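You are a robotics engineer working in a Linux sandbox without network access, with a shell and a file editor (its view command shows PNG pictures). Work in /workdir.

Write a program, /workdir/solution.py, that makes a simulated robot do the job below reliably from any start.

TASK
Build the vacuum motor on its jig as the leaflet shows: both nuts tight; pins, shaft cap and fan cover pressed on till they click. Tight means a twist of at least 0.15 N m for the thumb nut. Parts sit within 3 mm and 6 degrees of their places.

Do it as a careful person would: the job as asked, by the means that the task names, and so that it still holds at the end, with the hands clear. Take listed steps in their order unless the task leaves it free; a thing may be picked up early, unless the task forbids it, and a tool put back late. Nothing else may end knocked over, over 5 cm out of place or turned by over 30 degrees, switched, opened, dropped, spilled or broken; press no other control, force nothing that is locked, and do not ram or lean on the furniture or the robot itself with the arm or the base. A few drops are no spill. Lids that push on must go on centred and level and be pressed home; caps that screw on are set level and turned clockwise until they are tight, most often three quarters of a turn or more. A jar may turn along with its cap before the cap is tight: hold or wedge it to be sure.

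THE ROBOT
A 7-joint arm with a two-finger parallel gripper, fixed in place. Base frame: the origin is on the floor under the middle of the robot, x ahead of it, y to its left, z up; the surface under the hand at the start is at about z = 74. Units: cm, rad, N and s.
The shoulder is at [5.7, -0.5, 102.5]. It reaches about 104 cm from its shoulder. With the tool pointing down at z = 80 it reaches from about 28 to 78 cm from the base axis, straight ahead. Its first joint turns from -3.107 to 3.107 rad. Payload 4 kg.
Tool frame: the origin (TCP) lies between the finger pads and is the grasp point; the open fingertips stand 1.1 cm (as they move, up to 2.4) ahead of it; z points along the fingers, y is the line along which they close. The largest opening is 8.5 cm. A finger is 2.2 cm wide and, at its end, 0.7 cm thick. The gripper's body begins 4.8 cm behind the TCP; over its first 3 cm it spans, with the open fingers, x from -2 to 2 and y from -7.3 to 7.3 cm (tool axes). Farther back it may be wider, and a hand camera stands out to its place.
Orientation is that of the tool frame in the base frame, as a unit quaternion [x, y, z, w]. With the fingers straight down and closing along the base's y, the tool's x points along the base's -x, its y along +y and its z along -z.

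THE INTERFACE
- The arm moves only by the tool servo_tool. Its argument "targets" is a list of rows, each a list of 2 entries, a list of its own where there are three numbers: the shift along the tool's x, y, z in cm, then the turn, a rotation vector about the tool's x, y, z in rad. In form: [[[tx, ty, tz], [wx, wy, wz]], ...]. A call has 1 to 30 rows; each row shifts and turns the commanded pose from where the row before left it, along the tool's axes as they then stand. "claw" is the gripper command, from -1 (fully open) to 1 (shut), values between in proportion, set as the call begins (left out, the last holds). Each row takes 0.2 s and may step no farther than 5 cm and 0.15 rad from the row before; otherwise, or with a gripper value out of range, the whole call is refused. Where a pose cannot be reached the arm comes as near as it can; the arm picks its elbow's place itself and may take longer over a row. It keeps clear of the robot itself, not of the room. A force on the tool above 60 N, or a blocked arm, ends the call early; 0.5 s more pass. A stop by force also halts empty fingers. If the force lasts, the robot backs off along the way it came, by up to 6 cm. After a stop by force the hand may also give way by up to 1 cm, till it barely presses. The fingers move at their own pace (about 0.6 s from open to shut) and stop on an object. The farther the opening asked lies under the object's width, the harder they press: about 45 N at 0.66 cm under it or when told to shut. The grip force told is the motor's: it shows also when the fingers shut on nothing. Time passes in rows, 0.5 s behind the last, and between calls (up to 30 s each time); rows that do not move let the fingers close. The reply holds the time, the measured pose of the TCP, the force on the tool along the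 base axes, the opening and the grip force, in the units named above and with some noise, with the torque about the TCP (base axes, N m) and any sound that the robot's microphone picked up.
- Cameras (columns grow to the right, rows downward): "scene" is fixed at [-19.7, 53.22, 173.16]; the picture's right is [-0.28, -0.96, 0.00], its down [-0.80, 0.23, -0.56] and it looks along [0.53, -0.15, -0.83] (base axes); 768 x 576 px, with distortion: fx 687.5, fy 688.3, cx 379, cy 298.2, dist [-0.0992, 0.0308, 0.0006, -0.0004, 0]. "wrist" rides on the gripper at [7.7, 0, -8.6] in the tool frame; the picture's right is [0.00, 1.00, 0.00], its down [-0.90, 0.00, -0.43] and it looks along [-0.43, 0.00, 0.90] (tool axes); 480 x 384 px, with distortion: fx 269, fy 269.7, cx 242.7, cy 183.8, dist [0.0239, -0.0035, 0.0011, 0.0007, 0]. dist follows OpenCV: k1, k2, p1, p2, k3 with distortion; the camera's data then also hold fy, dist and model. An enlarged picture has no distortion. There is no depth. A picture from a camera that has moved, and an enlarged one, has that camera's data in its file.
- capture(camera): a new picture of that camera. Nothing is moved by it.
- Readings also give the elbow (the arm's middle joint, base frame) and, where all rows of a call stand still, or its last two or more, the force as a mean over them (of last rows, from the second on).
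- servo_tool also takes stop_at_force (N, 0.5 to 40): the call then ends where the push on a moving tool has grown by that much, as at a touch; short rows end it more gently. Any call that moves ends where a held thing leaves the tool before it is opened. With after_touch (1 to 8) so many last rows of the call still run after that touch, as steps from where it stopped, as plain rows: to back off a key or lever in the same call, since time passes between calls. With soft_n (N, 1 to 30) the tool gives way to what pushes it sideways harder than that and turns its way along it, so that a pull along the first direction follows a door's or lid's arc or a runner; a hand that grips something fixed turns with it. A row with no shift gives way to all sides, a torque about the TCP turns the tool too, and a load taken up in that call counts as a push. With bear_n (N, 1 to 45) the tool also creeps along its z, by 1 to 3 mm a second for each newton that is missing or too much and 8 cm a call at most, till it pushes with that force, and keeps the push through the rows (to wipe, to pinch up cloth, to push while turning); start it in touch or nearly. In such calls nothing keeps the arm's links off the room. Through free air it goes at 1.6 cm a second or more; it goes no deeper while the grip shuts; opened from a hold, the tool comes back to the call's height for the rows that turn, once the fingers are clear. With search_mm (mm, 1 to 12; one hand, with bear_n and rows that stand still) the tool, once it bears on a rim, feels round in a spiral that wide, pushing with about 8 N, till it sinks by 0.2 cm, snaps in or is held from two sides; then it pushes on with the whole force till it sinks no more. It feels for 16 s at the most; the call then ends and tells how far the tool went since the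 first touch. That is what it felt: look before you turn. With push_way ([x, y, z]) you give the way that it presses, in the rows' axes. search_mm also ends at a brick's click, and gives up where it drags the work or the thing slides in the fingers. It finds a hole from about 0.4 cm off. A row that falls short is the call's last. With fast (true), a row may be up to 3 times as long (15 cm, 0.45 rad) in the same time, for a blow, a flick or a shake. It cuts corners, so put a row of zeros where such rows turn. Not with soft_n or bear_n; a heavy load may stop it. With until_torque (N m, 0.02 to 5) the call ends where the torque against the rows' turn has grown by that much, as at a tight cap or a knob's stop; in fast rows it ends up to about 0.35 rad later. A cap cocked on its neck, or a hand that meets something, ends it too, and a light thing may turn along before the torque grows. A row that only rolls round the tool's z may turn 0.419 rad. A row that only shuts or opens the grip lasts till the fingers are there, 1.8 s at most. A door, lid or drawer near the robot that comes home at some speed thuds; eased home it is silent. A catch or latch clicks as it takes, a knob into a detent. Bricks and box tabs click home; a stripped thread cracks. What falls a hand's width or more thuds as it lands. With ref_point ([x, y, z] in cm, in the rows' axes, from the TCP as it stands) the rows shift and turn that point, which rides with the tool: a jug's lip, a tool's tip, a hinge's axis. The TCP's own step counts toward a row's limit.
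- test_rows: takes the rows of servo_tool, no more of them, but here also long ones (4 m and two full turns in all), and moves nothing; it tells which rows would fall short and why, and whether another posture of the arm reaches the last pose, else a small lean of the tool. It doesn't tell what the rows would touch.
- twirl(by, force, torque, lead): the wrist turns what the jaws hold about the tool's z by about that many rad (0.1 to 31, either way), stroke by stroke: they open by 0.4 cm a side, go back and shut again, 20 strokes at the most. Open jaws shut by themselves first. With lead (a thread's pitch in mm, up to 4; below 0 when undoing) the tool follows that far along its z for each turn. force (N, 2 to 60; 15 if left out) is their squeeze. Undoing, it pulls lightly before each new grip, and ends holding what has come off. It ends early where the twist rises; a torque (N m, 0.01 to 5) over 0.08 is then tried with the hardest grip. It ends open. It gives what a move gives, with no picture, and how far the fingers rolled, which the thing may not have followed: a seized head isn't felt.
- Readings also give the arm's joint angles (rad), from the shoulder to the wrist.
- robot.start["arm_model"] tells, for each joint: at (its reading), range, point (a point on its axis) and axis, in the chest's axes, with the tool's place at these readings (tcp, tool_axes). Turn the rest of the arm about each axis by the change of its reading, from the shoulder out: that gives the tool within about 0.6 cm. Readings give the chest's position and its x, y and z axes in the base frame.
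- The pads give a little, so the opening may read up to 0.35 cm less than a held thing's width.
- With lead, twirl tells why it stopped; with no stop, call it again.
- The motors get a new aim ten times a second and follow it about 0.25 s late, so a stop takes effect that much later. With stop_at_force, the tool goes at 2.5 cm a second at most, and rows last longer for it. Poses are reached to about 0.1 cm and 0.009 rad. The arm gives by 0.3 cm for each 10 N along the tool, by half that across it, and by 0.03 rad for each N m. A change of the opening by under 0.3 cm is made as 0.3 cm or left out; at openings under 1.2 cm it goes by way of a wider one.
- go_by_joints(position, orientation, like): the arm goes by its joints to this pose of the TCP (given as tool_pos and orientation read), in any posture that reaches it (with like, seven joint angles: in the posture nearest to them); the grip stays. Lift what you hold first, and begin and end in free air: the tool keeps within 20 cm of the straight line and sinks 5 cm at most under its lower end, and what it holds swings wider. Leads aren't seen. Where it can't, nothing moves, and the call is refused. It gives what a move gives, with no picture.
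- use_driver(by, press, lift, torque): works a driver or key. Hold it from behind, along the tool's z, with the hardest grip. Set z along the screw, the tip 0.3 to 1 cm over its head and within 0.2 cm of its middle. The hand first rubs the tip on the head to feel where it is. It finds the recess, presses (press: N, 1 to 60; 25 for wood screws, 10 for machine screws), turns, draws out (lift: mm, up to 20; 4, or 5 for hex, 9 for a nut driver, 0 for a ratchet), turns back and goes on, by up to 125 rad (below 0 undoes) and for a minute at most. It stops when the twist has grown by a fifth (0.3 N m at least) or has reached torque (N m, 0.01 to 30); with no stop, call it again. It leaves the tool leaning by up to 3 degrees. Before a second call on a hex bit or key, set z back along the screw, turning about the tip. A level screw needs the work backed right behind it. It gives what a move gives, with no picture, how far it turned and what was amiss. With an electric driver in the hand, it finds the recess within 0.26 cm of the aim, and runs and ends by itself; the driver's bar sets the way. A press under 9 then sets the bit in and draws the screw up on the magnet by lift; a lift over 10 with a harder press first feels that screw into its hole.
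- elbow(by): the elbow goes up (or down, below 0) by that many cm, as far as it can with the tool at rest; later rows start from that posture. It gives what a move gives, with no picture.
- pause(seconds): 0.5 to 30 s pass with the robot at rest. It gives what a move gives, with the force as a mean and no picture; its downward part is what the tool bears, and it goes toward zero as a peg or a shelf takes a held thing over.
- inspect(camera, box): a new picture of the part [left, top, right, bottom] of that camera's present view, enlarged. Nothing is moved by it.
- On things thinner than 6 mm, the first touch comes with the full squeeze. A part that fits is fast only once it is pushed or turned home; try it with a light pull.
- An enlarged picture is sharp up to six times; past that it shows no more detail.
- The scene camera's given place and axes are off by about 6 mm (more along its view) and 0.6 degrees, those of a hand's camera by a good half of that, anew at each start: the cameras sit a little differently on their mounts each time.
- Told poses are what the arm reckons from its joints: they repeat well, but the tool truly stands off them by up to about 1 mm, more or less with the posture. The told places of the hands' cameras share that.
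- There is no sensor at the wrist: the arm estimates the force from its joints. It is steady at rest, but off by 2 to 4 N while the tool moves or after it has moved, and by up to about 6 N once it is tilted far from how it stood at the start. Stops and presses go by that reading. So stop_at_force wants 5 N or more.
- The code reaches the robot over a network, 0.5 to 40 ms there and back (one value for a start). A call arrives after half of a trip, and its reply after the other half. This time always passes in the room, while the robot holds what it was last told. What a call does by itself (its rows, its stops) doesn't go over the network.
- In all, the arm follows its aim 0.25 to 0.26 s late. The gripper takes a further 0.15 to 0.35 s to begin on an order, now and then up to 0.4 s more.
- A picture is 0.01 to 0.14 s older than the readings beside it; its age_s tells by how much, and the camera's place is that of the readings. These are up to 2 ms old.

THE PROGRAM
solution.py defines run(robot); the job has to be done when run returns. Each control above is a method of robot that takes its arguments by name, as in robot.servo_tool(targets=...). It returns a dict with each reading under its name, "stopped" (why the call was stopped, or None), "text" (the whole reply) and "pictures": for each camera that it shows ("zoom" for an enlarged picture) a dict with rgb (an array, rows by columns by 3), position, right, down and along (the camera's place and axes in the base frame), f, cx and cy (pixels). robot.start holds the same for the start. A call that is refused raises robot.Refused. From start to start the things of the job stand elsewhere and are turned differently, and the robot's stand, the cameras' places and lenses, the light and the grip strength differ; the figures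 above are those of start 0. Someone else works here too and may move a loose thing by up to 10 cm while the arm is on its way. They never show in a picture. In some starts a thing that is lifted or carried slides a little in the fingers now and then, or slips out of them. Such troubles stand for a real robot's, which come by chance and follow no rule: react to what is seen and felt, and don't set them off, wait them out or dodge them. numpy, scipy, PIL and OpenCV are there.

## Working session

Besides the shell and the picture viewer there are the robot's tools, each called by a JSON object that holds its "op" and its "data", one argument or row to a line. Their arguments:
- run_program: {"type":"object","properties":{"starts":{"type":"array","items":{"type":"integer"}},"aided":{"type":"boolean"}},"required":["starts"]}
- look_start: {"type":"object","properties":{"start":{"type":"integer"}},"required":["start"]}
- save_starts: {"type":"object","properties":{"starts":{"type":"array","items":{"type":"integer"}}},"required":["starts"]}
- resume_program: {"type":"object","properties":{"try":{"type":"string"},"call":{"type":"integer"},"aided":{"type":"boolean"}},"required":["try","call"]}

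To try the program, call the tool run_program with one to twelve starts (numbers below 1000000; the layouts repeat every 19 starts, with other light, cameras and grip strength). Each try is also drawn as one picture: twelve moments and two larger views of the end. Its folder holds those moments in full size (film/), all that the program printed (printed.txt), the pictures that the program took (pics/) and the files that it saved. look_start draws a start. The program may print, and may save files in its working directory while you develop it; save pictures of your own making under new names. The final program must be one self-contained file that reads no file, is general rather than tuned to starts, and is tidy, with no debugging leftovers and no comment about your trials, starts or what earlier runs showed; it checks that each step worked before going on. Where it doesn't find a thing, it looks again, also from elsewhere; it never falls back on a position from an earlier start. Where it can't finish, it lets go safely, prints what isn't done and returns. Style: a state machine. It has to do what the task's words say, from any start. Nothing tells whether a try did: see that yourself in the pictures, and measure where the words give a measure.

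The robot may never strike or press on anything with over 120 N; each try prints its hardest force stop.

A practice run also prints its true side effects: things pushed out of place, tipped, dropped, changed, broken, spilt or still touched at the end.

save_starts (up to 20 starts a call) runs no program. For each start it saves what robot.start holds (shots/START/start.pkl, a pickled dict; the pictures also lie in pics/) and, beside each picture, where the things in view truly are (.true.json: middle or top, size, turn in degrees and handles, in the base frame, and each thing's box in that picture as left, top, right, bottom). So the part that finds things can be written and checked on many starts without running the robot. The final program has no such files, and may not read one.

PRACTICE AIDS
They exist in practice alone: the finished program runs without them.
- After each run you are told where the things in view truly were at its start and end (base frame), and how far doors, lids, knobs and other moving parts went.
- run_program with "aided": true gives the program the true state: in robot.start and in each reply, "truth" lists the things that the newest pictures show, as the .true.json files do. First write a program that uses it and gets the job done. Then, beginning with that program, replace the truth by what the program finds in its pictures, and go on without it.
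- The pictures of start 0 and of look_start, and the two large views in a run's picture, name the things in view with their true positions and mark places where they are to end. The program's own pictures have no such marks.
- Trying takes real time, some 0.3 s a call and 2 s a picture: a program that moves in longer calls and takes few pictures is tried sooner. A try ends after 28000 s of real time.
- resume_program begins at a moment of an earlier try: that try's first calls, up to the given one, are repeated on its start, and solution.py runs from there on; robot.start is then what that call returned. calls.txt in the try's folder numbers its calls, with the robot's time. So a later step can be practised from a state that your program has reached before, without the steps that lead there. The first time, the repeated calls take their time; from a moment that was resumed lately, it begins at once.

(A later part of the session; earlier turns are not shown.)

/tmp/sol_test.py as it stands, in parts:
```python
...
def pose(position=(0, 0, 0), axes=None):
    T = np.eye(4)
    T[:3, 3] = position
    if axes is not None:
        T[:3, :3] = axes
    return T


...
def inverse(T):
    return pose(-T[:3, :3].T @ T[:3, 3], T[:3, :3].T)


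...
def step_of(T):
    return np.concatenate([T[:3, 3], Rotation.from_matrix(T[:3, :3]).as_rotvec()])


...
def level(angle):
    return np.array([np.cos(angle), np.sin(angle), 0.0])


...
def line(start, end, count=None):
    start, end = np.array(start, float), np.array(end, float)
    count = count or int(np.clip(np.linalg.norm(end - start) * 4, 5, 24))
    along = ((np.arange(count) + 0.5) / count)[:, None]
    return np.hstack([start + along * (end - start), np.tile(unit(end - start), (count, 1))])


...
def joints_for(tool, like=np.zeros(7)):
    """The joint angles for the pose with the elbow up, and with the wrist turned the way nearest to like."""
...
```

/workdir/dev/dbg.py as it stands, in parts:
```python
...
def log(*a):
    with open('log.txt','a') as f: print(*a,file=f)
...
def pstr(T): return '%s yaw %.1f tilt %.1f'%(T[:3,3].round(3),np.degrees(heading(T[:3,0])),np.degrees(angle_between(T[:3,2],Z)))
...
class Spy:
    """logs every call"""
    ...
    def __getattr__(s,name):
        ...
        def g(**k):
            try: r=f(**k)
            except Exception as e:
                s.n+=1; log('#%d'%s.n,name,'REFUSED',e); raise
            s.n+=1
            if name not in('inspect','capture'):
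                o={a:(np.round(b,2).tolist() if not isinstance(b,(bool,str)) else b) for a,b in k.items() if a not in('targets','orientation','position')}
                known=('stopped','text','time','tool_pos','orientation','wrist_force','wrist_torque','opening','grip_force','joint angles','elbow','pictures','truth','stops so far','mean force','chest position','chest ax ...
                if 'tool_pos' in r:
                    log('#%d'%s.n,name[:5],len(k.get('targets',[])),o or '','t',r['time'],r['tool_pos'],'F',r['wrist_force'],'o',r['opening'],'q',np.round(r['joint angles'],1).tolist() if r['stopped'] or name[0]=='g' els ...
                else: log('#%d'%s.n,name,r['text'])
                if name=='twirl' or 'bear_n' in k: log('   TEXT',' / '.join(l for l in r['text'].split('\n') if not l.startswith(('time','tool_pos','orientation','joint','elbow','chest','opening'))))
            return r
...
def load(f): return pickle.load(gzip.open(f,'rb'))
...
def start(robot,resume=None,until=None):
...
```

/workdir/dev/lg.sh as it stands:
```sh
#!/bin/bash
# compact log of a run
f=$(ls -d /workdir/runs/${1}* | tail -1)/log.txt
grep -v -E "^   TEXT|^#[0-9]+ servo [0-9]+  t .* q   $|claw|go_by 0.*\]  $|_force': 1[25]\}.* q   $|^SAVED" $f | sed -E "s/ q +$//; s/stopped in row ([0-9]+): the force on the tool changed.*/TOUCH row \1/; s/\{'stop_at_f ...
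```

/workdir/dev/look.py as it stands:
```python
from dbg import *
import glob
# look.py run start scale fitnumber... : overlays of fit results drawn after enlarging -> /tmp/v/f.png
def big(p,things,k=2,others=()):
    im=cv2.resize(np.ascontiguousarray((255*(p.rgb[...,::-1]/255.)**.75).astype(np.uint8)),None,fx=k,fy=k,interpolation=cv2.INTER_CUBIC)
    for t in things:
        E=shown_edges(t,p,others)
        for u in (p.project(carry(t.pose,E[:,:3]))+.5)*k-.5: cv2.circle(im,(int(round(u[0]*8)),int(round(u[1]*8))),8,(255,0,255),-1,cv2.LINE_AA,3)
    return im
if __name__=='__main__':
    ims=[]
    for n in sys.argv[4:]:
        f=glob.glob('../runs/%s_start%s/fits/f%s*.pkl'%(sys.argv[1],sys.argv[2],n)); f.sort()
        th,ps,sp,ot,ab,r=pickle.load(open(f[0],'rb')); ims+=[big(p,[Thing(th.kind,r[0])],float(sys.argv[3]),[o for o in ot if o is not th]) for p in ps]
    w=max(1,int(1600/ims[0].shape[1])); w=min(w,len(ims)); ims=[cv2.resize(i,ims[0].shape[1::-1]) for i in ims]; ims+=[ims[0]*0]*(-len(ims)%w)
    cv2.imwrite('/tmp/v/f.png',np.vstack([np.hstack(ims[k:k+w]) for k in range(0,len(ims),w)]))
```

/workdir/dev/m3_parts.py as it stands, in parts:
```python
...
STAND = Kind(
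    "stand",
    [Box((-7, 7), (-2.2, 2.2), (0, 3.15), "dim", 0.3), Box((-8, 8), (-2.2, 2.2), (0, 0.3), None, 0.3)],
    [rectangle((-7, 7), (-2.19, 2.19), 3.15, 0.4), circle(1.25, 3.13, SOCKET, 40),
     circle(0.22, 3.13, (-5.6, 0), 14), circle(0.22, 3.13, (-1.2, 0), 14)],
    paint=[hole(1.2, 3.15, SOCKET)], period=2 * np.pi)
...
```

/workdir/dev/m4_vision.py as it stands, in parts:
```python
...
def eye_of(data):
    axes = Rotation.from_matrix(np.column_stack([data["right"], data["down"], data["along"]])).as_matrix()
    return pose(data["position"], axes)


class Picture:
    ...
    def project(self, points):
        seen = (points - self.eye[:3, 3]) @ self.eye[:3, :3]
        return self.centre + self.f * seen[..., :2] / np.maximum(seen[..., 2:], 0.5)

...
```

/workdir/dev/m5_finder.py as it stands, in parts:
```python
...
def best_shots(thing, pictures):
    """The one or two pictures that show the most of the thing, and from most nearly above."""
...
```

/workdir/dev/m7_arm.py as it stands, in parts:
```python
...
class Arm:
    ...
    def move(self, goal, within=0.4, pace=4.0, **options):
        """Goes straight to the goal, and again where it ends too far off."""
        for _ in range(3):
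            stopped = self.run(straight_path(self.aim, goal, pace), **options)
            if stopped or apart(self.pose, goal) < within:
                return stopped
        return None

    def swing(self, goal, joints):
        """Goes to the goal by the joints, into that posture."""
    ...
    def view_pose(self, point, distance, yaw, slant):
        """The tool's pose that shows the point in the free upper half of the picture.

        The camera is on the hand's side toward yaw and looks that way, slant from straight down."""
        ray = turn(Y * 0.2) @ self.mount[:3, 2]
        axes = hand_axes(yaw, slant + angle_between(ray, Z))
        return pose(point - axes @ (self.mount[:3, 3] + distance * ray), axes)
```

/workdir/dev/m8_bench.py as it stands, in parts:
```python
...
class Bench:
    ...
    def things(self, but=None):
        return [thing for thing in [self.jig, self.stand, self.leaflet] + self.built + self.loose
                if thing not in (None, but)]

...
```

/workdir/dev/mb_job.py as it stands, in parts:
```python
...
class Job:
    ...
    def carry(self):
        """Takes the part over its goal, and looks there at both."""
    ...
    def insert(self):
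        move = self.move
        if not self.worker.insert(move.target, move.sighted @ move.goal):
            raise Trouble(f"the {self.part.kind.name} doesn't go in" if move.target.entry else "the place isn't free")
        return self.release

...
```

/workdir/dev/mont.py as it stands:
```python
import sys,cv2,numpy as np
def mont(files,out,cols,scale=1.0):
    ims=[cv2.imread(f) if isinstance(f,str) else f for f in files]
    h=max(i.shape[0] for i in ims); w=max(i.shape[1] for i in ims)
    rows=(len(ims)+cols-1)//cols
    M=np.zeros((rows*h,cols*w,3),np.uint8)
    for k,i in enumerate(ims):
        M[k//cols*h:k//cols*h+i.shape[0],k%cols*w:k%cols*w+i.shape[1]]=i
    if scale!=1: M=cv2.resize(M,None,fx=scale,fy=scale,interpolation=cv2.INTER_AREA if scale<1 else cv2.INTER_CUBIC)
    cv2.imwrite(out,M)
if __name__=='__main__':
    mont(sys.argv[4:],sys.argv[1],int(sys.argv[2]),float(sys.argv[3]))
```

View /tmp/v/f.png

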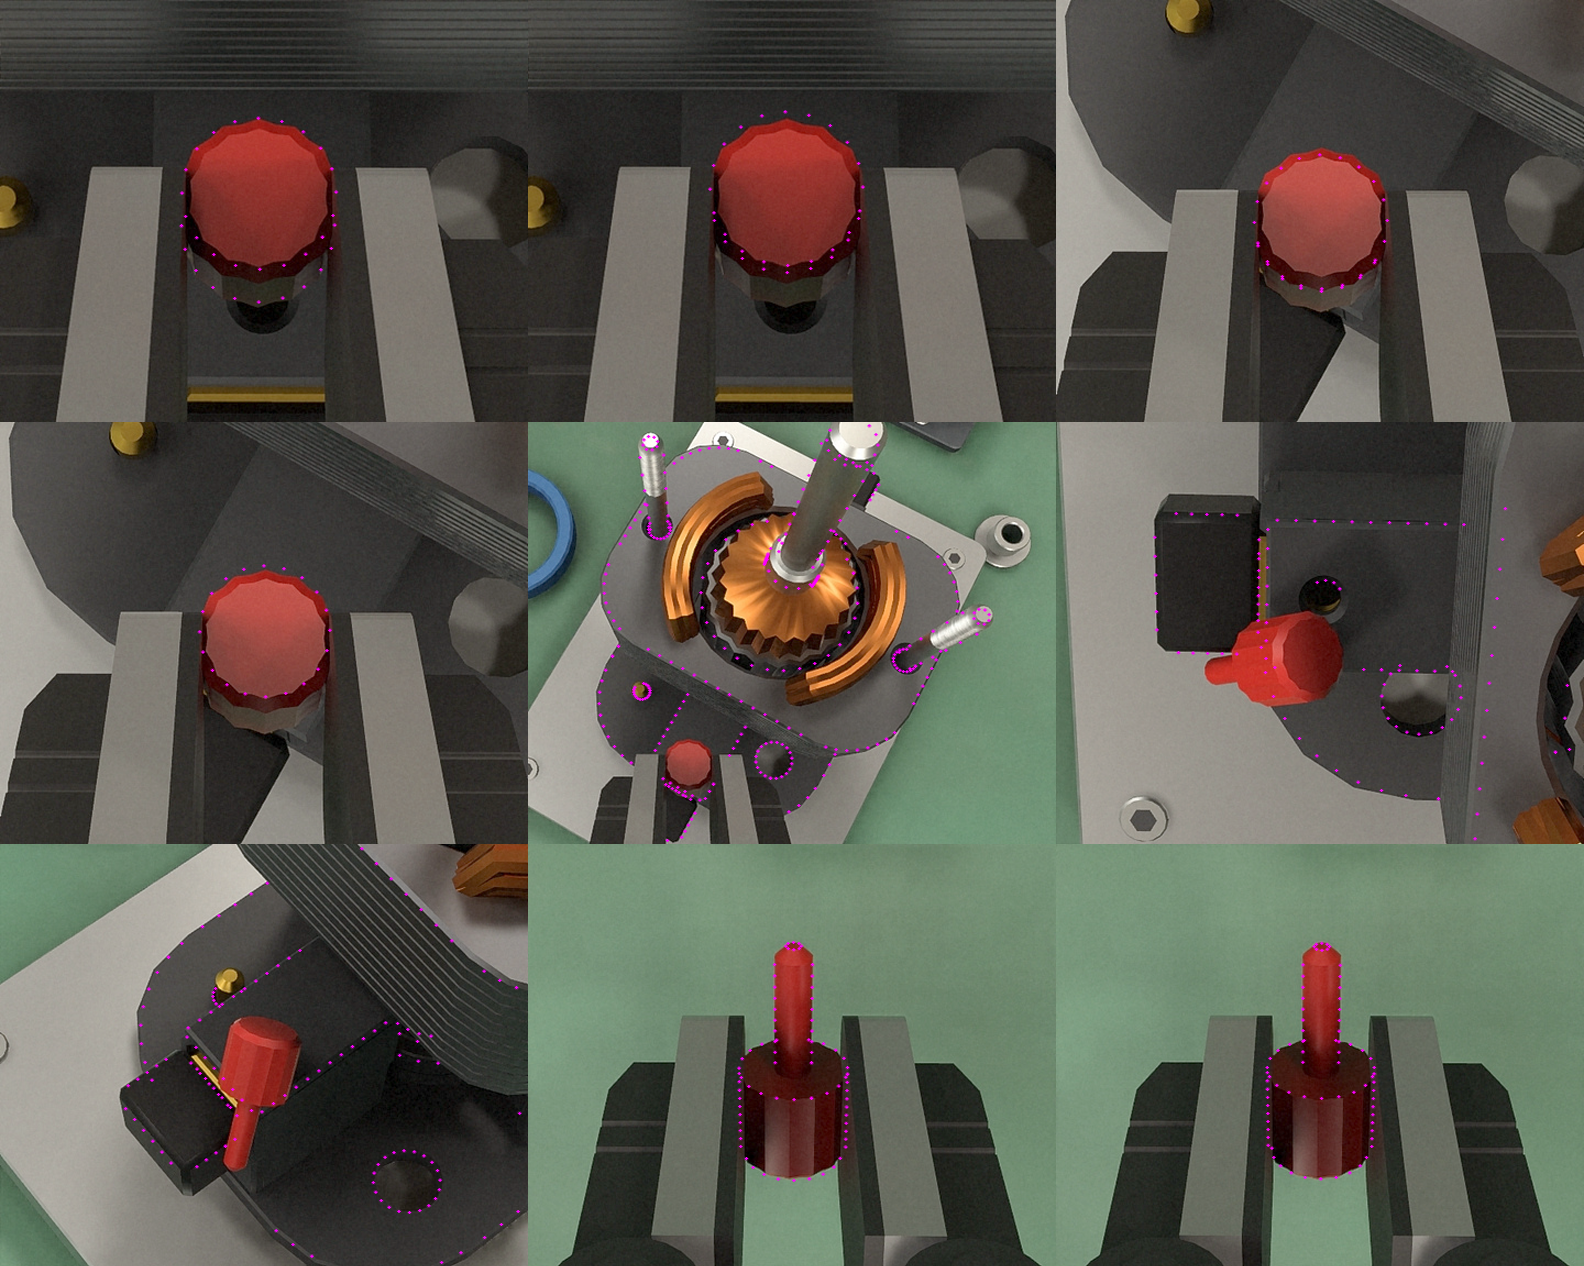

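```bash
cd /workdir/dev; sed -n '48,54p' ../runs/032_start20/calls.txt | cut -c1-260; sed -n '138,139p' ../runs/032_start21/calls.txt | cut -c1-260;  sed -n '47,48p' ../runs/032_start22/calls.txt | cut -c1-260; ./lg.sh 032_start20 170 | grep -v "^STATE \(choose\|locate\|release\|accept\|plan\|grasp\|carry\|insert\)" | sed -n '/second brush holder: done/,$p' | grep -v "examine" | head -64
```

```text
48 36.6 s go_by_joints
49 37.5 s servo_tool
50 39.0 s servo_tool
51 40.1 s servo_tool
52 42.8 s servo_tool
53 42.8 s inspect
54 42.8 s inspect
138 257.2 s servo_tool
139 264.1 s go_by_joints
47 38.5 s servo_tool
48 39.9 s servo_tool
SAY second brush holder: done
FIT f0341_091 locate lock pin step [-0.031 -0.112 0. 0. -0. 0.004] borne 0.84 [72.269 8.45 74.642] yaw 34.9 tilt 90.0
PLAN lock pin -> mat cost 6.39 w 1.18 tilts 15 15 [73.3 9.2 74.6] [18.3 51.5 74.6] cpu 22.5
FIT f0344_092 take lock pin step [ 0.044 0.023 -0. 0. -0. -0. ] borne 0.63 [72.313 8.473 74.641] yaw 34.8 tilt 90.0
FIT f0350_093 look_in_hand lock pin step [ 0.007 0.023 0.01 -0. -0.006 -0.003] borne 0.54 [18.322 51.501 76.685] yaw 170.6 tilt 90.4
FIT f0350_094 look_in_hand lock pin step [-0.166 0.001 0.246 0. -0.037 -0.012] borne 0.56 [18.213 51.548 76.489] yaw 161.2 tilt 92.2
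#353 servo 4 saf10 [20.12, 50.8, 76.86] F [-1.6, -3.8, 7.3] o 1.17
INSERTED h -0.02 aside 0.06 tilt 0.001
FIT f0358_095 locate lock pin step [ 0.038 0.043 -0.001 0. 0. -0.006] borne 0.76 [18.356 51.572 74.637] yaw -28.3 tilt 90.0
PLAN lock pin -> first lock pin cost 2.44 w 1.18 tilts 60 30 [19.5 51. 74.6] [53.2 28.2 78.1] cpu 22.6
FIT f0363_096 take lock pin step [ 0.002 0.057 -0. 0. 0. -0.001] borne 0.65 [18.359 51.63 74.637] yaw 158.9 tilt 90.0
FIT f0370_097 look_in_hand lock pin step [ 0.004 0.025 0.004 0.001 0.012 -0.008] borne 0.66 [53.126 28.147 81.552] yaw 135.7 tilt 0.8
FIT f0370_098 look_in_hand lock pin step [-0.09 0.012 0.11 -0.005 0.026 -0.047] borne 0.69 [53.056 28.232 81.497] yaw 137.7 tilt 1.8
FIT f0371_099 sight work step [-0.005 -0.035 -0.022 -0. 0. -0.001] borne 0.62 [-0.043 0.024 -0.022] yaw -0.1 tilt 0.0
#374 servo 5 saf10 [54.47, 26.89, 82.59] F [1.1, -0.3, 4.9] o 1.17
INSERTED h 1.06 aside 0.01 tilt 0.004
STATE check #376 [first lock pin] lock pin 
FIT f0382_100 sight work step [-0.005 -0.005 -0.003 -0. -0. -0.001] borne 0.53 [-0.029 0.034 -0.003] yaw -0.0 tilt 0.0
CHECK first lock pin h 0.87 aside 0.11 tilt 0.031 press
STATE press #382 [first lock pin] lock pin 
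#388 servo 2 saf10 [53.04, 28.16, 85.36] F [0.4, -1.6, 0.3] o 0.0
#389 servo 3 saf10 [53.1, 28.1, 84.68] F [-0.7, -0.2, -0.5] o 0.0
#390 servo 8 saf8 [53.32, 28.2, 83.67] F [0.3, -1.0, -0.5] o 0.0 q [0.5, 0.8, 0.0, 1.4, -0.0, 1.0, -1.2] TOUCH row 8
STATE check #405 [first lock pin] lock pin 
FIT f0409_104 sight work step [ 0.029 -0.012 0.023 -0. -0. -0.004] borne 0.58 [-0.097 0.188 0.023] yaw -0.2 tilt 0.0
CHECK first lock pin h 0.51 aside 0.11 tilt 0.025 press
STATE press #409 [first lock pin] lock pin 
#415 servo 2 saf10 [53.12, 28.14, 84.99] F [-0.4, -1.6, 0.2] o 0.0
#416 servo 3 saf10 [53.14, 28.14, 84.37] F [0.6, -0.8, -0.2] o 0.0
#417 servo 7 saf8 [53.21, 28.11, 83.65] F [2.2, -0.7, 0.4] o 0.0 q [0.5, 0.8, 0.0, 1.4, -0.0, 1.0, -1.2] TOUCH row 6
#425 servo 3 [53.46, 28.17, 83.03] F [-5.3, -5.8, 28.8] o 0.0 q {'heard': 'snap'}
STATE check #428 [first lock pin] lock pin 
FIT f0432_108 sight work step [ 0.018 0.01 0.011 0. -0. 0.001] borne 0.58 [ 0.052 -0.044 0.011] yaw 0.1 tilt 0.0
CHECK first lock pin h 0.04 aside 0.01 tilt 0.017 accept
SAY first lock pin: done
FIT f0437_112 locate lock pin step [-0.06 -0.126 -0.001 0. 0. -0.017] borne 0.69 [90.541 18.873 74.637] yaw 83.1 tilt 90.0
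PLAN lock pin -> mat cost 8.08 w 2.60 tilts 30 30 [90.5 17.6 74.6] [28.9 54.6 74.6] cpu 20.3
FIT f0440_113 take lock pin step [ 0.001 -0.015 -0. 0. -0. -0.015] borne 0.84 [90.561 18.859 74.637] yaw 83.5 tilt 90.0
FIT f0449_114 look_in_hand lock pin step [ 0.013 0.011 0.01 -0.001 0.002 -0. ] borne 0.78 [28.943 54.703 76.639] yaw 156.2 tilt 90.0
FIT f0449_115 look_in_hand lock pin step [-0.245 0.004 0.245 -0.003 0.084 -0.01 ] borne 0.83 [28.914 54.649 76.256] yaw 56.4 tilt 89.6
#452 servo 4 saf10 [29.83, 53.75, 76.82] F [-0.1, -2.6, 6.5] o 2.6
INSERTED h -0.02 aside 0.08 tilt 0.001
FIT f0456_116 locate lock pin step [ 0.04 0.069 -0. -0. -0. 0.001] borne 0.78 [28.914 54.709 74.638] yaw 142.9 tilt 90.0
PLAN lock pin -> second lock pin cost 2.39 w 1.18 tilts 60 30 [30. 54.1 74.6] [46.6 34.8 78.1] cpu 20.7
FIT f0459_117 take lock pin step [ 0.039 0.044 -0. 0. 0. -0.001] borne 0.64 [28.953 54.754 74.638] yaw 143.9 tilt 90.0
FIT f0468_118 look_in_hand lock pin step [ 0. 0.027 -0.012 -0.002 -0.007 -0.003] borne 0.65 [46.517 34.823 81.634] yaw -45.0 tilt 0.5
FIT f0468_119 look_in_hand lock pin step [-0.14 0.016 0.155 -0.011 0.034 -0.035] borne 0.66 [46.603 34.734 81.525] yaw -43.2 tilt 2.0
FIT f0469_120 sight work step [-0.011 0.04 -0.015 -0. 0. 0.004] borne 0.49 [ 0.105 -0.143 -0.015] yaw 0.2 tilt 0.0
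#472 servo 5 saf10 [45.29, 36.11, 82.75] F [-1.6, -1.2, 4.8] o 1.17
#473 servo 5 {'bear_n': 12, } [45.24, 36.1, 82.23] F [-3.5, -1.0, 11.1] o 1.17
INSERTED h 0.63 aside 0.05 tilt 0.002
STATE check #475 [second lock pin] lock pin 
FIT f0479_121 sight work step [-0.005 0.012 -0.056 -0. -0. 0.006] borne 0.60 [ 0.192 -0.298 -0.056] yaw 0.4 tilt 0.0
CHECK second lock pin h 0.62 aside 0.03 tilt 0.002 press
STATE press #479 [second lock pin] lock pin 
#485 servo 2 saf10 [46.55, 34.83, 85.1] F [-0.1, 0.0, -1.0] o 0.0
#486 servo 3 saf10 [46.54, 34.83, 84.42] F [-0.2, 0.4, -0.4] o 0.0
#487 servo 7 saf8 [46.57, 34.88, 83.66] F [1.6, 0.6, -0.1] o 0.0 q [0.7, 0.7, 0.0, 1.5, -0.0, 0.9, -1.3] TOUCH row 6
STATE check #501 [second lock pin] lock pin 
FIT f0505_125 sight work step [ 0.015 0.024 -0.056 -0. -0. 0.003] borne 0.62 [ 0.117 -0.136 -0.056] yaw 0.2 tilt 0.0
CHECK second lock pin h 0.59 aside 0.05 tilt 0.012 press
STATE press #505 [second lock pin] lock pin 
#508 servo 2 saf10 [46.58, 34.85, 85.1] F [-0.3, -1.2, -1.6] o 0.0
#509 servo 3 saf10 [46.58, 34.85, 84.39] F [-0.4, -1.2, 0.1] o 0.0
```

```bash
cd /workdir/dev; f=../runs/032_start20/log.txt; sed -n '/^#390 /,/^#403 /p;/^#417 /,/^#426 /p;/^#487 /,/^#499 /p' $f | grep "^#" | sed -E 's/ t [0-9.]+//; s/ o 0.0 q.*//' | cut -c1-90; grep -E "^#5(2[0-9]|3[0-9]|4[0-9])" $f | sed -E 's/ t [0-9.]+//; s/ o 0.0 q.*//' | cut -c1-90 | tail -16; python - <<'EOF'
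from dbg import *
job,n,name=load('../runs/032_start20/states/0479_press.pkl'); print(job.arm.drift, job.move.goal[:3,3], job.part.pose[:3,3])
job,n,name=load('../runs/032_start20/states/0382_press.pkl'); print(job.arm.drift, job.move.goal[:3,3], job.part.pose[:3,3])
EOF
```

```text
#390 servo 8 {'stop_at_force': 8} [53.32, 28.2, 83.67] F [0.3, -1.0, -0.5]
#391 servo 3  [53.4, 28.23, 83.67] F [0.1, -1.9, 4.1]
#392 servo 3  [53.5, 28.23, 83.6] F [-0.1, -1.6, 7.4]
#393 servo 3  [53.55, 28.25, 83.57] F [-0.4, -2.3, 10.8]
#394 servo 3  [53.59, 28.3, 83.52] F [-1.2, -3.4, 15.2]
#395 servo 3  [53.59, 28.29, 83.5] F [-2.9, -4.5, 20.1]
#396 servo 3  [53.59, 28.29, 83.49] F [-4.3, -5.4, 25.0]
#397 servo 3  [53.6, 28.29, 83.48] F [-5.3, -6.0, 28.4]
#398 servo 3  [53.61, 28.3, 83.47] F [-6.8, -7.0, 33.3]
#399 servo 3  [53.62, 28.31, 83.48] F [-8.2, -7.9, 38.2]
#400 servo 3  [53.63, 28.31, 83.47] F [-9.8, -8.9, 43.1]
#401 servo 3  [53.65, 28.31, 83.46] F [-11.3, -9.9, 48.0]
#402 servo 3  [53.66, 28.32, 83.45] F [-12.7, -10.9, 52.9]
#403 servo 9  [53.4, 28.28, 84.53] F [1.4, 0.3, -1.2]
#417 servo 7 {'stop_at_force': 8} [53.21, 28.11, 83.65] F [2.2, -0.7, 0.4]
#418 servo 3  [53.19, 28.12, 83.64] F [2.1, -1.7, 4.1]
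#419 servo 3  [53.28, 28.13, 83.63] F [1.0, -1.8, 9.2]
#420 servo 3  [53.37, 28.14, 83.58] F [0.4, -2.0, 12.9]
#421 servo 3  [53.36, 28.08, 83.49] F [-1.5, -3.5, 16.5]
#422 servo 3  [53.36, 28.07, 83.48] F [-3.2, -5.1, 21.9]
#423 servo 3  [53.36, 28.06, 83.46] F [-4.7, -6.0, 26.9]
#424 servo 3  [53.36, 28.06, 83.46] F [-5.8, -6.7, 30.1]
#425 servo 3  [53.46, 28.17, 83.03] F [-5.3, -5.8, 28.8]
#426 servo 7  [53.11, 28.11, 84.48] F [-0.4, -0.9, -1.7]
#487 servo 7 {'stop_at_force': 8} [46.57, 34.88, 83.66] F [1.6, 0.6, -0.1]
#488 servo 3  [46.6, 34.91, 83.65] F [0.7, -0.3, 4.5]
#489 servo 3  [46.66, 34.92, 83.64] F [-0.5, -0.7, 9.5]
#490 servo 3  [46.71, 35.01, 83.57] F [0.2, -0.2, 11.9]
#491 servo 3  [46.74, 35.03, 83.5] F [-1.0, -0.6, 16.5]
#492 servo 3  [46.75, 35.03, 83.48] F [-2.5, -1.9, 21.7]
#493 servo 3  [46.75, 35.03, 83.48] F [-3.5, -2.8, 25.4]
#494 servo 3  [46.75, 35.03, 83.46] F [-4.8, -4.0, 30.4]
#495 servo 3  [46.75, 35.04, 83.45] F [-6.3, -5.2, 35.5]
#496 servo 3  [46.75, 35.04, 83.46] F [-7.7, -6.5, 40.7]
#497 servo 3  [46.75, 35.05, 83.45] F [-9.1, -7.8, 45.8]
#498 servo 3  [46.76, 35.05, 83.45] F [-10.4, -9.0, 50.8]
#499 servo 9  [46.62, 34.89, 84.53] F [0.0, -0.1, -2.2]
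#533 servo 7 {'stop_at_force': 8} [46.73, 34.94, 83.62] F [0.1, -0.5, 0.5]
#534 servo 3  [46.77, 34.99, 83.61] F [-0.3, -1.2, 4.6]
#535 servo 3  [46.82, 35.06, 83.61] F [-0.2, -1.6, 8.6]
#536 servo 3  [46.85, 35.09, 83.58] F [-1.3, -2.5, 13.7]
#537 servo 3  [46.89, 35.11, 83.56] F [-1.4, -2.1, 18.4]
#538 servo 3  [46.9, 35.13, 83.54] F [-2.1, -2.8, 21.2]
#539 servo 3  [46.9, 35.13, 83.52] F [-3.3, -4.0, 26.2]
#540 servo 3  [46.9, 35.13, 83.51] F [-4.6, -5.1, 31.3]
#541 servo 3  [46.89, 35.13, 83.47] F [-6.0, -6.3, 36.4]
#542 servo 3  [46.89, 35.13, 83.46] F [-7.3, -7.5, 41.4]
#543 servo 3  [46.89, 35.14, 83.45] F [-8.7, -8.7, 46.5]
#544 servo 3  [46.89, 35.15, 83.44] F [-9.9, -9.9, 51.4]
#545 servo 9  [46.73, 34.97, 84.55] F [0.2, 1.0, -3.5]
#546 servo 1 {'claw': 0.86} [46.74, 34.97, 84.55] F [0.1, 1.0, -3.6] o 0.59 q   
#547 servo 2  [46.77, 35.01, 87.55] F [0.4, -0.3, -1.4] o 0.59 q   
#548 servo 12  [42.57, 31.35, 90.31] F [1.7, -1.0, -1.0] o 0.59 q   
[-0.021  0.011  0.019  0.    -0.001  0.001] [46.55  34.834 78.103] [46.518 34.847 78.721]
[ 0.025  0.044 -0.028 -0.    -0.002 -0.002] [53.172 28.194 78.113] [53.088 28.271 78.982]
```

```bash
cd /workdir/dev; sed -i "s/s.n+=1; log('#%d'%s.n,name,'REFUSED',e); raise/log('#%d+'%s.n,name,'REFUSED',e,{a:np.round(b,2).tolist() for a,b in k.items() if a!='targets'}); raise/" dbg.py
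cat > ../solution.py <<'EOF'
import sys; sys.path.insert(0,'/workdir/dev')
from dbg import *
def run(robot):
    st=pickle.load(open('/workdir/shots/1/start.pkl','rb')); robot.start['pictures']=st['pictures']
    r=Spy(robot); arm=Arm(r); arm.mount=inverse(pose(st['tool_pos'],Rotation.from_quat(st['orientation']).as_matrix()))@eye_of(st['pictures']['wrist'])
    for b in (1.3,1.5,1.7):
      for radius,d,s in ((93,48,.5),(84,46,.4),(60,42,0)):
        T=arm.view_pose(SHOULDER*[1,1,0]+radius*level(b)+74*Z,d,b,s)
        st_=step_of(inverse(arm.pose)@T); log(b,radius,T[:3,3].round(1),joints_for(T).round(2))
        res=arm.swing(T,joints_for(T))
    p=arm.robot.capture(camera='scene'); arm.robot.capture(camera='wrist')
EOF
./lg.sh 032_start22 150 | grep -v "^STATE \(choose\|locate\|release\|accept\|plan\|grasp\|carry\|insert\)" | sed -n '/second brush holder: done/,/^#471/p' | grep -v "examine" | head -50;  ./lg.sh 032_start21 150 | sed -n '/second brush holder: done/,$p' | grep -E "STATE plan|PLAN" | cut -c1-60 | tr '\n' ';'
```

```text
SAY second brush holder: done
FIT f0408_097 locate lock pin step [-0.004 -0.013 -0.002 -0. 0. -0. ] borne 0.84 [80.639 27.896 74.654] yaw 41.3 tilt 90.0
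PLAN lock pin -> first lock pin cost 2.33 w 1.18 tilts 45 45 [79.7 27. 74.7] [57.1 38.3 78.1] cpu 17.6
FIT f0412_098 take lock pin step [ 0.024 0.032 0. -0. 0. -0.001] borne 0.73 [80.663 27.927 74.654] yaw 40.5 tilt 90.0
FIT f0418_099 look_in_hand lock pin step [ 0.029 -0.016 0.024 0.001 0.007 0.001] borne 0.53 [57.046 38.403 81.582] yaw -45.4 tilt 0.9
FIT f0418_100 look_in_hand lock pin step [-0.172 -0.022 0.243 0.011 0.08 0.048] borne 0.75 [57.163 38.308 81.515] yaw -47.7 tilt 5.3
FIT f0418_101 look_in_hand lock pin step [-0.008 -0.002 0.008 -0. 0.002 0.001] borne 0.76 [57.168 38.301 81.513] yaw -47.7 tilt 5.4
FIT f0422_102 look_in_hand lock pin step [-0.007 -0. 0.007 -0. 0.001 0. ] borne 0.75 [57.092 38.374 81.611] yaw -45.1 tilt 0.2
FIT f0422_103 look_in_hand lock pin step [-0.062 0.001 0.071 -0.001 0.004 -0.002] borne 0.70 [57.15 38.321 81.608] yaw -45.1 tilt 0.4
FIT f0423_104 sight work step [-0.016 0.022 -0.018 0. 0. 0.004] borne 0.52 [ 0.123 -0.216 -0.018] yaw 0.2 tilt 0.0
#426 servo 5 saf10 [55.37, 40.05, 82.39] F [-1.8, -1.1, 6.8] o 1.15
INSERTED h 1.10 aside 0.13 tilt 0.012
STATE check #428 [first lock pin] lock pin 
FIT f0432_105 sight work step [-0.019 -0.017 -0.001 0. 0. -0.001] borne 0.46 [-0.046 0.03 -0.001] yaw -0.0 tilt 0.0
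STATE search #432 [first lock pin] lock pin 
FOUND [('lock pin', [55.4, 40.3, 76.1], np.float64(-0.0))] missing [] cpu 1.2
FIT f0438_115 locate lock pin step [ 0.866 -0.32 0.002 0. -0. 0.02 ] borne 0.23 [56.821 41.163 76.073] yaw 67.3 tilt 90.0
FIT f0441_116 locate lock pin step [ 0.802 -0.429 0.001 -0. 0. 0.018] borne 0.03 [56.76 41.054 76.071] yaw 64.7 tilt 90.0
STATE search #441 [first lock pin] lock pin 
FOUND [('lock pin', [56.5, 39.2, 76.7], np.float64(0.0))] missing [] cpu 1.2
FIT f0446_117 locate lock pin step [-0.173 0.014 -0. -0. 0. -0.134] borne 0.14 [57.477 39.759 76.67 ] yaw -157.6 tilt 90.0
FIT f0448_118 locate lock pin step [-0.053 -0.053 0. -0. 0. 0.132] borne 0.41 [57.414 39.983 76.67 ] yaw -136.4 tilt 90.0
PLAN lock pin -> mat cost 7.72 w 2.60 tilts 30 30 [56.4 39.2 76.7] [30.3 46.9 74.7] cpu 16.7
FIT f0453_119 take lock pin step [-0.163 -0.041 -0. -0. 0. 0.006] borne 0.20 [57.245 39.948 76.67 ] yaw -136.0 tilt 90.0
SAY first lock pin: the lock pin doesn't show under the fingers
STATE recover #453 [first lock pin] lock pin the lock pin doesn't show under the fingers
FIT f0456_120 locate lock pin step [-0.363 0.165 0. -0. 0. -0.05 ] borne 0.14 [57.091 40.097 76.67 ] yaw -139.9 tilt 90.0
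FIT f0458_121 locate lock pin step [-0.056 0.037 -0. -0. 0. 0.059] borne 0.38 [57.307 40.077 76.67 ] yaw -134.3 tilt 90.0
PLAN lock pin -> mat cost 8.57 w 2.60 tilts 30 30 [56.4 39.2 76.7] [25.8 51.4 74.7] cpu 21.3
FIT f0461_122 take lock pin step [-0.023 -0.026 0. -0. 0. -0.011] borne 0.39 [57.294 40.04 76.67 ] yaw -135.0 tilt 90.0
#471 servo 4 [27.67, 52.61, 86.76] F [-2.4, -1.8, -7.7] o 2.08 q [1.0, 0.6, -0.2, 2.0, -0.2, -0.0, 0.4] stopped in row 4: the force on the tool passed
STATE plan #278 [first lock pin] lock pin ;STATE plan #280 [first lock pin] fan cover ;STATE plan #283 [first lock pin] shaft cap ;PLAN shaft cap -> mat cost 6.33 w 1.40 tilts 0 0 [59.7 11.7 ;STATE plan #299 [first lock pin] fan cover ;STATE plan #301 [first lock pin] bearing ;PLAN bearing -> mat cost 2.26 w 2.47 tilts 15 15 [79.4 12.5 ;STATE plan #321 [first lock pin] fan cover ;STATE plan #323 [first lock pin] impeller ;STATE plan #325 [first lock pin] fan bracket ;STATE plan #327 [first lock pin] shaft cap ;PLAN shaft cap -> mat cost 5.69 w 1.40 tilts 0 0 [35.9 45.1 ;STATE plan #343 [first lock pin] fan bracket ;STATE plan #345 [first lock pin] bearing ;PLAN bearing -> mat cost 1.41 w 2.47 tilts 0 0 [28.5 49.5 74;STATE plan #361 [first lock pin] fan bracket ;STATE plan #363 [first lock pin] inlet seal ;PLAN inlet seal -> mat cost 2.17 w 0.92 tilts 0 0 [74.3 21.6;STATE plan #379 [first lock pin] fan bracket ;STATE plan #381 [first lock pin] shaft cap ;
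```

{"op": "resume_program", "data": {
  "try": "032_start20",
  "call": 48
}}

```text
start 20: the program ran to its end; ended at 51 s after 11 calls; force stops 0; side effects: none; picture: runs/033_start20/film.png
truly, at the start (base frame, cm): end frame middle [28.3, 40.0, 79.8], turned -49.0 degrees; wound stator middle [13.6, 50.6, 76.3], turned -73.0 degrees; wound rotor middle [56.9, 5.0, 76.0], turned 34.0 degrees; fan bracket middle [24.2, 69.9, 75.5], turned 68.0 degrees; shaft spacer middle [76.8, 3.4, 74.5], turned -178.0 degrees; fan impeller middle [47.5, 51.4, 75.0], turned 56.0 degrees; flanged collar middle [36.2, 31.6, 74.5], turned -143.0 degrees; inlet seal middle [59.9, 36.0, 74.5], turned -165.0 degrees; motor bearing middle [35.7, 24.6, 74.4], turned -170.0 degrees; brush holder middle [42.3, 27.4, 74.7], turned -48.0 degrees; motor bearing middle [44.7, 19.5, 74.4], turned 39.0 degrees; brush holder middle [50.4, 16.5, 74.7], turned -133.0 degrees; shaft cap middle [70.2, 1.2, 74.7], turned -169.0 degrees; fan cover middle [81.3, 13.4, 76.7], turned -45.0 degrees; lock pin middle [90.5, 17.6, 74.6], turned 90.0 degrees; lock pin middle [73.3, 9.2, 74.6], turned -144.0 degrees
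truly, at the end (base frame, cm): end frame middle [28.3, 40.0, 79.8], turned -49.0 degrees; wound stator middle [13.6, 50.6, 76.3], turned -73.0 degrees; wound rotor middle [56.9, 5.0, 76.0], turned 34.0 degrees; fan bracket middle [24.2, 69.9, 75.5], turned 68.0 degrees; shaft spacer middle [76.8, 3.4, 74.5], turned -178.0 degrees; fan impeller middle [47.5, 51.4, 75.0], turned 56.0 degrees; flanged collar middle [36.2, 31.6, 74.5], turned -143.0 degrees; inlet seal middle [59.9, 36.0, 74.5], turned -165.0 degrees; motor bearing middle [35.7, 24.6, 74.4], turned -170.0 degrees; brush holder middle [42.3, 27.4, 74.7], turned -48.0 degrees; motor bearing middle [44.7, 19.5, 74.4], turned 39.0 degrees; brush holder middle [50.4, 16.5, 74.7], turned -133.0 degrees; shaft cap middle [70.2, 1.2, 74.7], turned -169.0 degrees; fan cover middle [81.3, 13.4, 76.7], turned -45.0 degrees; lock pin middle [90.5, 17.6, 74.6], turned 90.0 degrees; lock pin middle [73.3, 9.2, 74.6], turned -144.0 degrees
```

```bash
cd /workdir/dev; cut -c1-200 ../runs/033_start20/log.txt; ls ../runs/033_start20/pics; python mont.py /tmp/v/f.png 2 1 ../runs/033_start20/pics/*_scene.png ../runs/032_start22/film/*0[0-9]*.png 2>&1 | tail -1; ls ../runs/032_start22/film
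```

```text
1.3 93 [ 24.8  67.6 104.5] [ 1.3   0.5   0.    1.47 -0.    0.43  0.  ]
#1 go_by 0 {'like': [1.3, 0.5, 0.0, 1.47, -0.0, 0.43, 0.0]} t 38.2 [24.77, 67.59, 104.53] F [1.4, -1.1, -1.3] o 8.51 q [1.3, 0.5, -0.0, 1.5, 0.0, 0.4, -0.0]  
1.3 84 [ 23.4  62.7 104.8] [ 1.3   0.42  0.    1.52 -0.    0.56  0.  ]
#2 go_by 0 {'like': [1.3, 0.42, 0.0, 1.52, -0.0, 0.56, 0.0]} t 39.2 [23.37, 62.7, 104.87] F [0.7, -1.2, -0.2] o 8.51 q [1.3, 0.4, -0.1, 1.5, 0.0, 0.6, -0.0]  
1.3 60 [ 20.6  52.6 105.8] [ 1.3   0.4   0.    1.35 -0.    1.15  0.  ]
#3 go_by 0 {'like': [1.3, 0.4, 0.0, 1.35, -0.0, 1.15, 0.0]} t 41.6 [20.56, 52.63, 105.85] F [0.9, 0.4, -0.9] o 8.51 q [1.3, 0.4, -0.0, 1.4, 0.0, 1.1, -0.0]  
1.5 93 [ 11.   70.  104.5] [ 1.5   0.5   0.    1.47 -0.    0.43  0.  ]
#4 go_by 0 {'like': [1.5, 0.5, 0.0, 1.47, -0.0, 0.43, 0.0]} t 44.4 [10.96, 69.96, 104.57] F [0.7, -0.2, -2.2] o 8.51 q [1.5, 0.5, -0.0, 1.5, 0.0, 0.4, -0.0]  
1.5 84 [ 10.6  64.9 104.8] [ 1.5   0.42  0.    1.52 -0.    0.56  0.  ]
#5 go_by 0 {'like': [1.5, 0.42, 0.0, 1.52, -0.0, 0.56, 0.0]} t 45.5 [10.57, 64.88, 104.8] F [1.0, 0.9, -0.6] o 8.51 q [1.5, 0.4, 0.0, 1.5, -0.0, 0.6, 0.0]  
1.5 60 [  9.9  54.5 105.8] [ 1.5   0.4   0.    1.35 -0.    1.15  0.  ]
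#6 go_by 0 {'like': [1.5, 0.4, 0.0, 1.35, -0.0, 1.15, 0.0]} t 47.9 [9.87, 54.46, 105.82] F [-0.3, 0.0, -2.3] o 8.51 q [1.5, 0.4, -0.0, 1.4, 0.0, 1.2, -0.0]  
1.7 93 [ -3.   69.6 104.5] [ 1.7   0.5   0.    1.47 -0.    0.43  0.  ]
#7 go_by 0 {'like': [1.7, 0.5, 0.0, 1.47, -0.0, 0.43, 0.0]} t 50.7 [-3.07, 69.6, 104.51] F [0.3, 0.7, -1.5] o 8.51 q [1.7, 0.5, -0.0, 1.5, 0.0, 0.4, -0.0]  
1.7 84 [ -2.4  64.6 104.8] [ 1.7   0.42  0.    1.52 -0.    0.56  0.  ]
#7+ go_by_joints REFUSED it found no way there; nothing moved {'position': [-2.37, 64.55, 104.83], 'orientation': [0.63, 0.71, 0.21, -0.24], 'like': [1.7, 0.42, 0.0, 1.52, -0.0, 0.56, 0.0]}
1.7 60 [ -1.   54.1 105.8] [ 1.7   0.4   0.    1.35 -0.    1.15  0.  ]
#7+ go_by_joints REFUSED it found no way there; nothing moved {'position': [-1.02, 54.14, 105.76], 'orientation': [0.66, 0.75, 0.08, -0.09], 'like': [1.7, 0.4, 0.0, 1.35, -0.0, 1.15, 0.0]}
067_scene.json
067_scene.png
068_wrist.json
068_wrist.png
00_0s.png
01_28s.png
02_53s.png
03_91s.png
04_141s.png
05_205s.png
06_258s.png
07_321s.png
08_404s.png
09_568s.png
10_700s.png
11_878s.png
```

```bash
cd /workdir/dev; python mont.py /tmp/v/f.png 3 0.7 ../runs/033_start20/pics/067_scene.png ../runs/033_start20/pics/068_wrist.png ../runs/032_start22/film/11*.png; python look.py 032 22 0.8 0432_105 0461_122 0418_099 0418_100; cp /tmp/v/f.png /tmp/v/g.png;  python mont.py /tmp/v/f.png 3 0.7 ../runs/033_start20/pics/067_scene.png ../runs/033_start20/pics/068_wrist.png ../runs/032_start22/film/11*.png
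```

```text
(no output)
```

View /tmp/v/f.png

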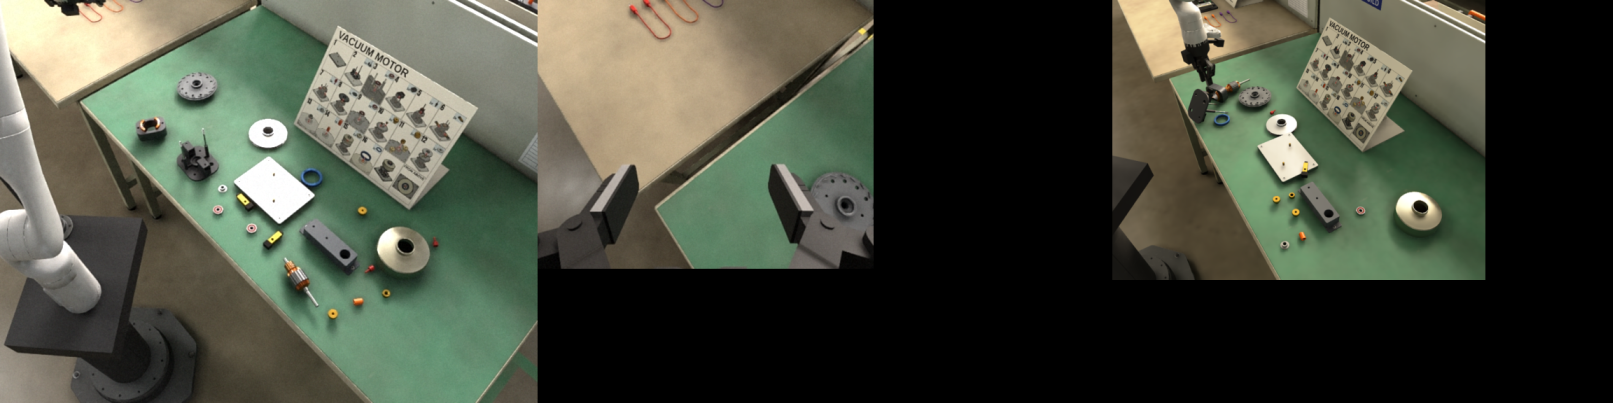

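View /tmp/v/g.png

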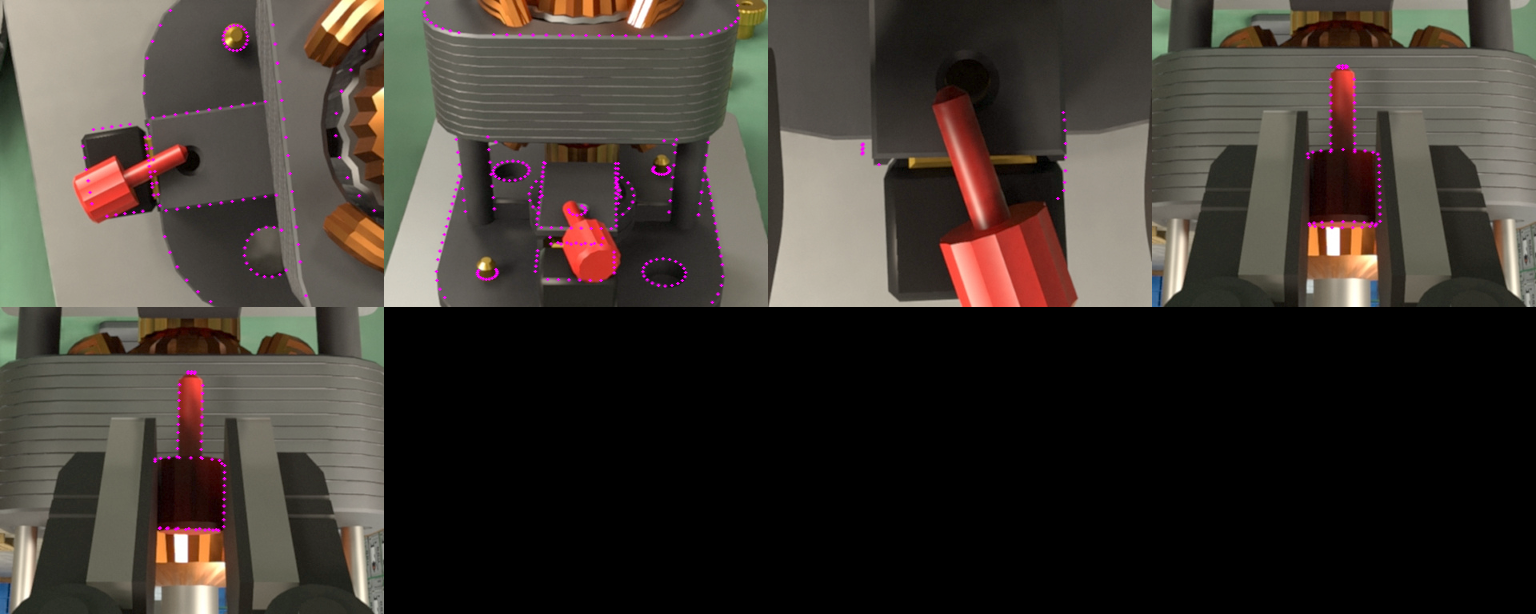

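```bash
cd /workdir/dev; grep -h "sight work" ../runs/032_start*/log.txt | head -0; for s in 19 22; do grep -A8 "rotor -> socket" ../runs/032_start$s/log.txt | grep -m1 "sight work" | cut -c1-30; grep -A14 "rotor -> socket" ../runs/032_start$s/log.txt | grep -m1 "sight work" | cut -c1-150; done; cat meas.py
```

```text
FIT f0199_045 sight work step [-0.026  0.07   0.009  0.     0.    -0.007] borne 0.68 [-0.154  0.493  0.009] yaw -0.4 tilt 0.0
FIT f0318_051 sight work step [ 0.001  0.055  0.05   0.     0.    -0.002] borne 0.84 [-0.035  0.197  0.05 ] yaw -0.1 tilt 0.0
from util import *
from old_vision import *
from scipy.optimize import least_squares
L=pickle.load(open('/workdir/runs/005_start0/pics.pkl','rb'))
try: DELTA=np.load('/workdir/dev/delta0.npy')
except Exception: DELTA=np.zeros(6)
def pics(tag,L=L,delta=None): return [Picture(p,eye_of(p)@nudge(DELTA if delta is None else delta)) for p in L if p['tag']==tag]
def orth(p,T,xr,yr,s,ex=X,ey=-Y,o=(0,0,0),**k):
    return ortho({'rgb':p.rgb},carry(T,o),T[:3,:3]@ex,T[:3,:3]@ey,xr,yr,s,pf=lambda _,P:p.project(P),**k)
def draw(p,T,E,sc=1,gamma=.8,vis=None):
    im=cv2.resize((255*(p.rgb[...,::-1]/255.)**gamma).astype(np.uint8),None,fx=sc,fy=sc,interpolation=cv2.INTER_CUBIC)
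    for k,u in enumerate((p.project(carry(T,E[:,:3]))+.5)*sc-.5):
        if np.abs(u).max()<5000 and (vis is None or vis[k]): cv2.circle(im,(int(round(u[0]*8)),int(round(u[1]*8))),7,(255,0,255),-1,cv2.LINE_AA,3)
    return im
def fitdims(build,par,free,P,T0,pose_free=(0,1,5),reach=(6,4,3,2,2,1.5),perview=0.03,out='/tmp/v/a.png',cols=3,show=None,sc=1):
    """build(par)->(solids,edges,cyls); per-view small shifts absorb arm error"""
    par=dict(par); x=np.concatenate([[par[k] for k in free],np.zeros(len(pose_free)),np.zeros(3*len(P))]); nf=len(free); npf=len(pose_free)
    def un(x):
        q=dict(par); q.update(zip(free,x[:nf])); d=np.zeros(6); d[list(pose_free)]=x[nf:nf+npf]
        T=pose(T0[:3,3]+d[:3],turn(d[3:])@T0[:3,:3]); return q,T,[pose(s)@T for s in x[nf+npf:].reshape(-1,3)]
    def edges(m,T,p):
        eye=carry(inverse(T),p.eye[:3,3]); return np.vstack([m[1]]+[flanks(c,eye) for c in m[2]]),eye
    for r in reach:
        q,T,Ts=un(x); m=build(q); obs=[]
        for p,Tv in zip(P,Ts):
            E,eye=edges(m,Tv,p); W=carry(Tv,E[:,:3]); u=p.project(W); n=p.normals(W,E[:,3:]@Tv[:3,:3].T)
            ok=in_sight(m[0],E[:,:3],eye)&p.inside(u,4); d,w=p.edge_offsets(u,n,r); obs.append((u+d[:,None]*n,n,w*ok,ok))
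        def res(x):
            q,T,Ts=un(x); m=build(q)
            return np.concatenate([((p.project(carry(Tv,edges(m,Tv,p)[0][:,:3]))-o[0])*o[1]).sum(1)*np.sqrt(o[2]) for p,Tv,o in zip(P,Ts,obs)]+[x[nf+npf:]/perview*2,(x[:nf]-[par[k] for k in free])*1.0])
        x=least_squares(res,x,loss='cauchy',f_scale=r/3,max_nfev=8).x
    q,T,Ts=un(x); m=build(q)
    print({k:round(float(q[k]),3) for k in free},'pos',T[:3,3].round(3),'yaw',np.degrees(heading(T[:3,0])).round(2),'views',np.abs(x[nf+npf:]).max().round(3))
    ims=[draw(p,Tv,edges(m,Tv,p)[0],sc,vis=o[3]) for p,Tv,o in zip(P,Ts,obs)]
    if show is not None: ims=[ims[i] for i in show]
    if out: mont(ims,out,cols)
    return q,T,ims
```

```bash
cd /workdir/dev; cat > /tmp/t.py <<'EOF'
import sys; sys.path.insert(0,'/workdir/dev')
from dbg import *
import glob
def orth(p,T,xr,yr,z,s):
    g=np.stack(np.meshgrid(np.arange(*xr,1/s),np.arange(yr[1],yr[0],-1/s),[z]),-1)[:,:,0]
    im=cv2.remap((255*(p.rgb[...,::-1]/255.)**.6).astype(np.uint8),p.project(carry(T,g)).astype(np.float32),None,cv2.INTER_CUBIC)
    for x in range(int(xr[0]),int(xr[1])+1): cv2.line(im,(int((x-xr[0])*s),0),(int((x-xr[0])*s),10),(0,255,255))
    return im
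ims=[]
for r,s,n in (('032',19,'0199_045'),('032',22,'0318_051')):
    th,ps,sp,ot,ab,res=pickle.load(open(glob.glob('/workdir/runs/%s_start%d/fits/f%s*'%(r,s,n))[0],'rb')); T=res[0]@th.kind.solids[0].pose
    ims.append(orth(ps[0],T,(-8.5,8.5),(-2.6,2.6),3.15,60))
for s in (19,20,21,22):
    f=sorted(glob.glob('/workdir/runs/032_start%d/fits/find*'%s))[0]; ps,things,m,fl=pickle.load(open(f,'rb')); st=[t for t in things if t.kind is STAND][0]; jig=things[0]
    print(s,pstr(st.pose),pstr(inverse(jig.pose)@st.pose))
    if s in(20,21): ims.append(orth(best_shots(st,ps)[0],st.pose,(-8.5,8.5),(-2.6,2.6),3.15,60))
cv2.imwrite('/tmp/v/f.png',np.vstack(ims))
EOF
python /tmp/t.py
```

```text
19 [60.443 18.537 73.98 ] yaw -44.5 tilt 0.0 [-21.472   1.395  -0.111] yaw -178.9 tilt 0.1
20 [64.017 15.308 73.989] yaw -44.8 tilt 0.0 [-21.433   1.529  -0.082] yaw 180.0 tilt 0.1
21 [71.065  8.16  74.027] yaw -45.3 tilt 0.0 [-21.495   1.4    -0.017] yaw 180.0 tilt 0.1
22 [74.517 18.76  73.961] yaw -44.9 tilt 0.0 [-21.494   1.483  -0.097] yaw -179.9 tilt 0.1
```

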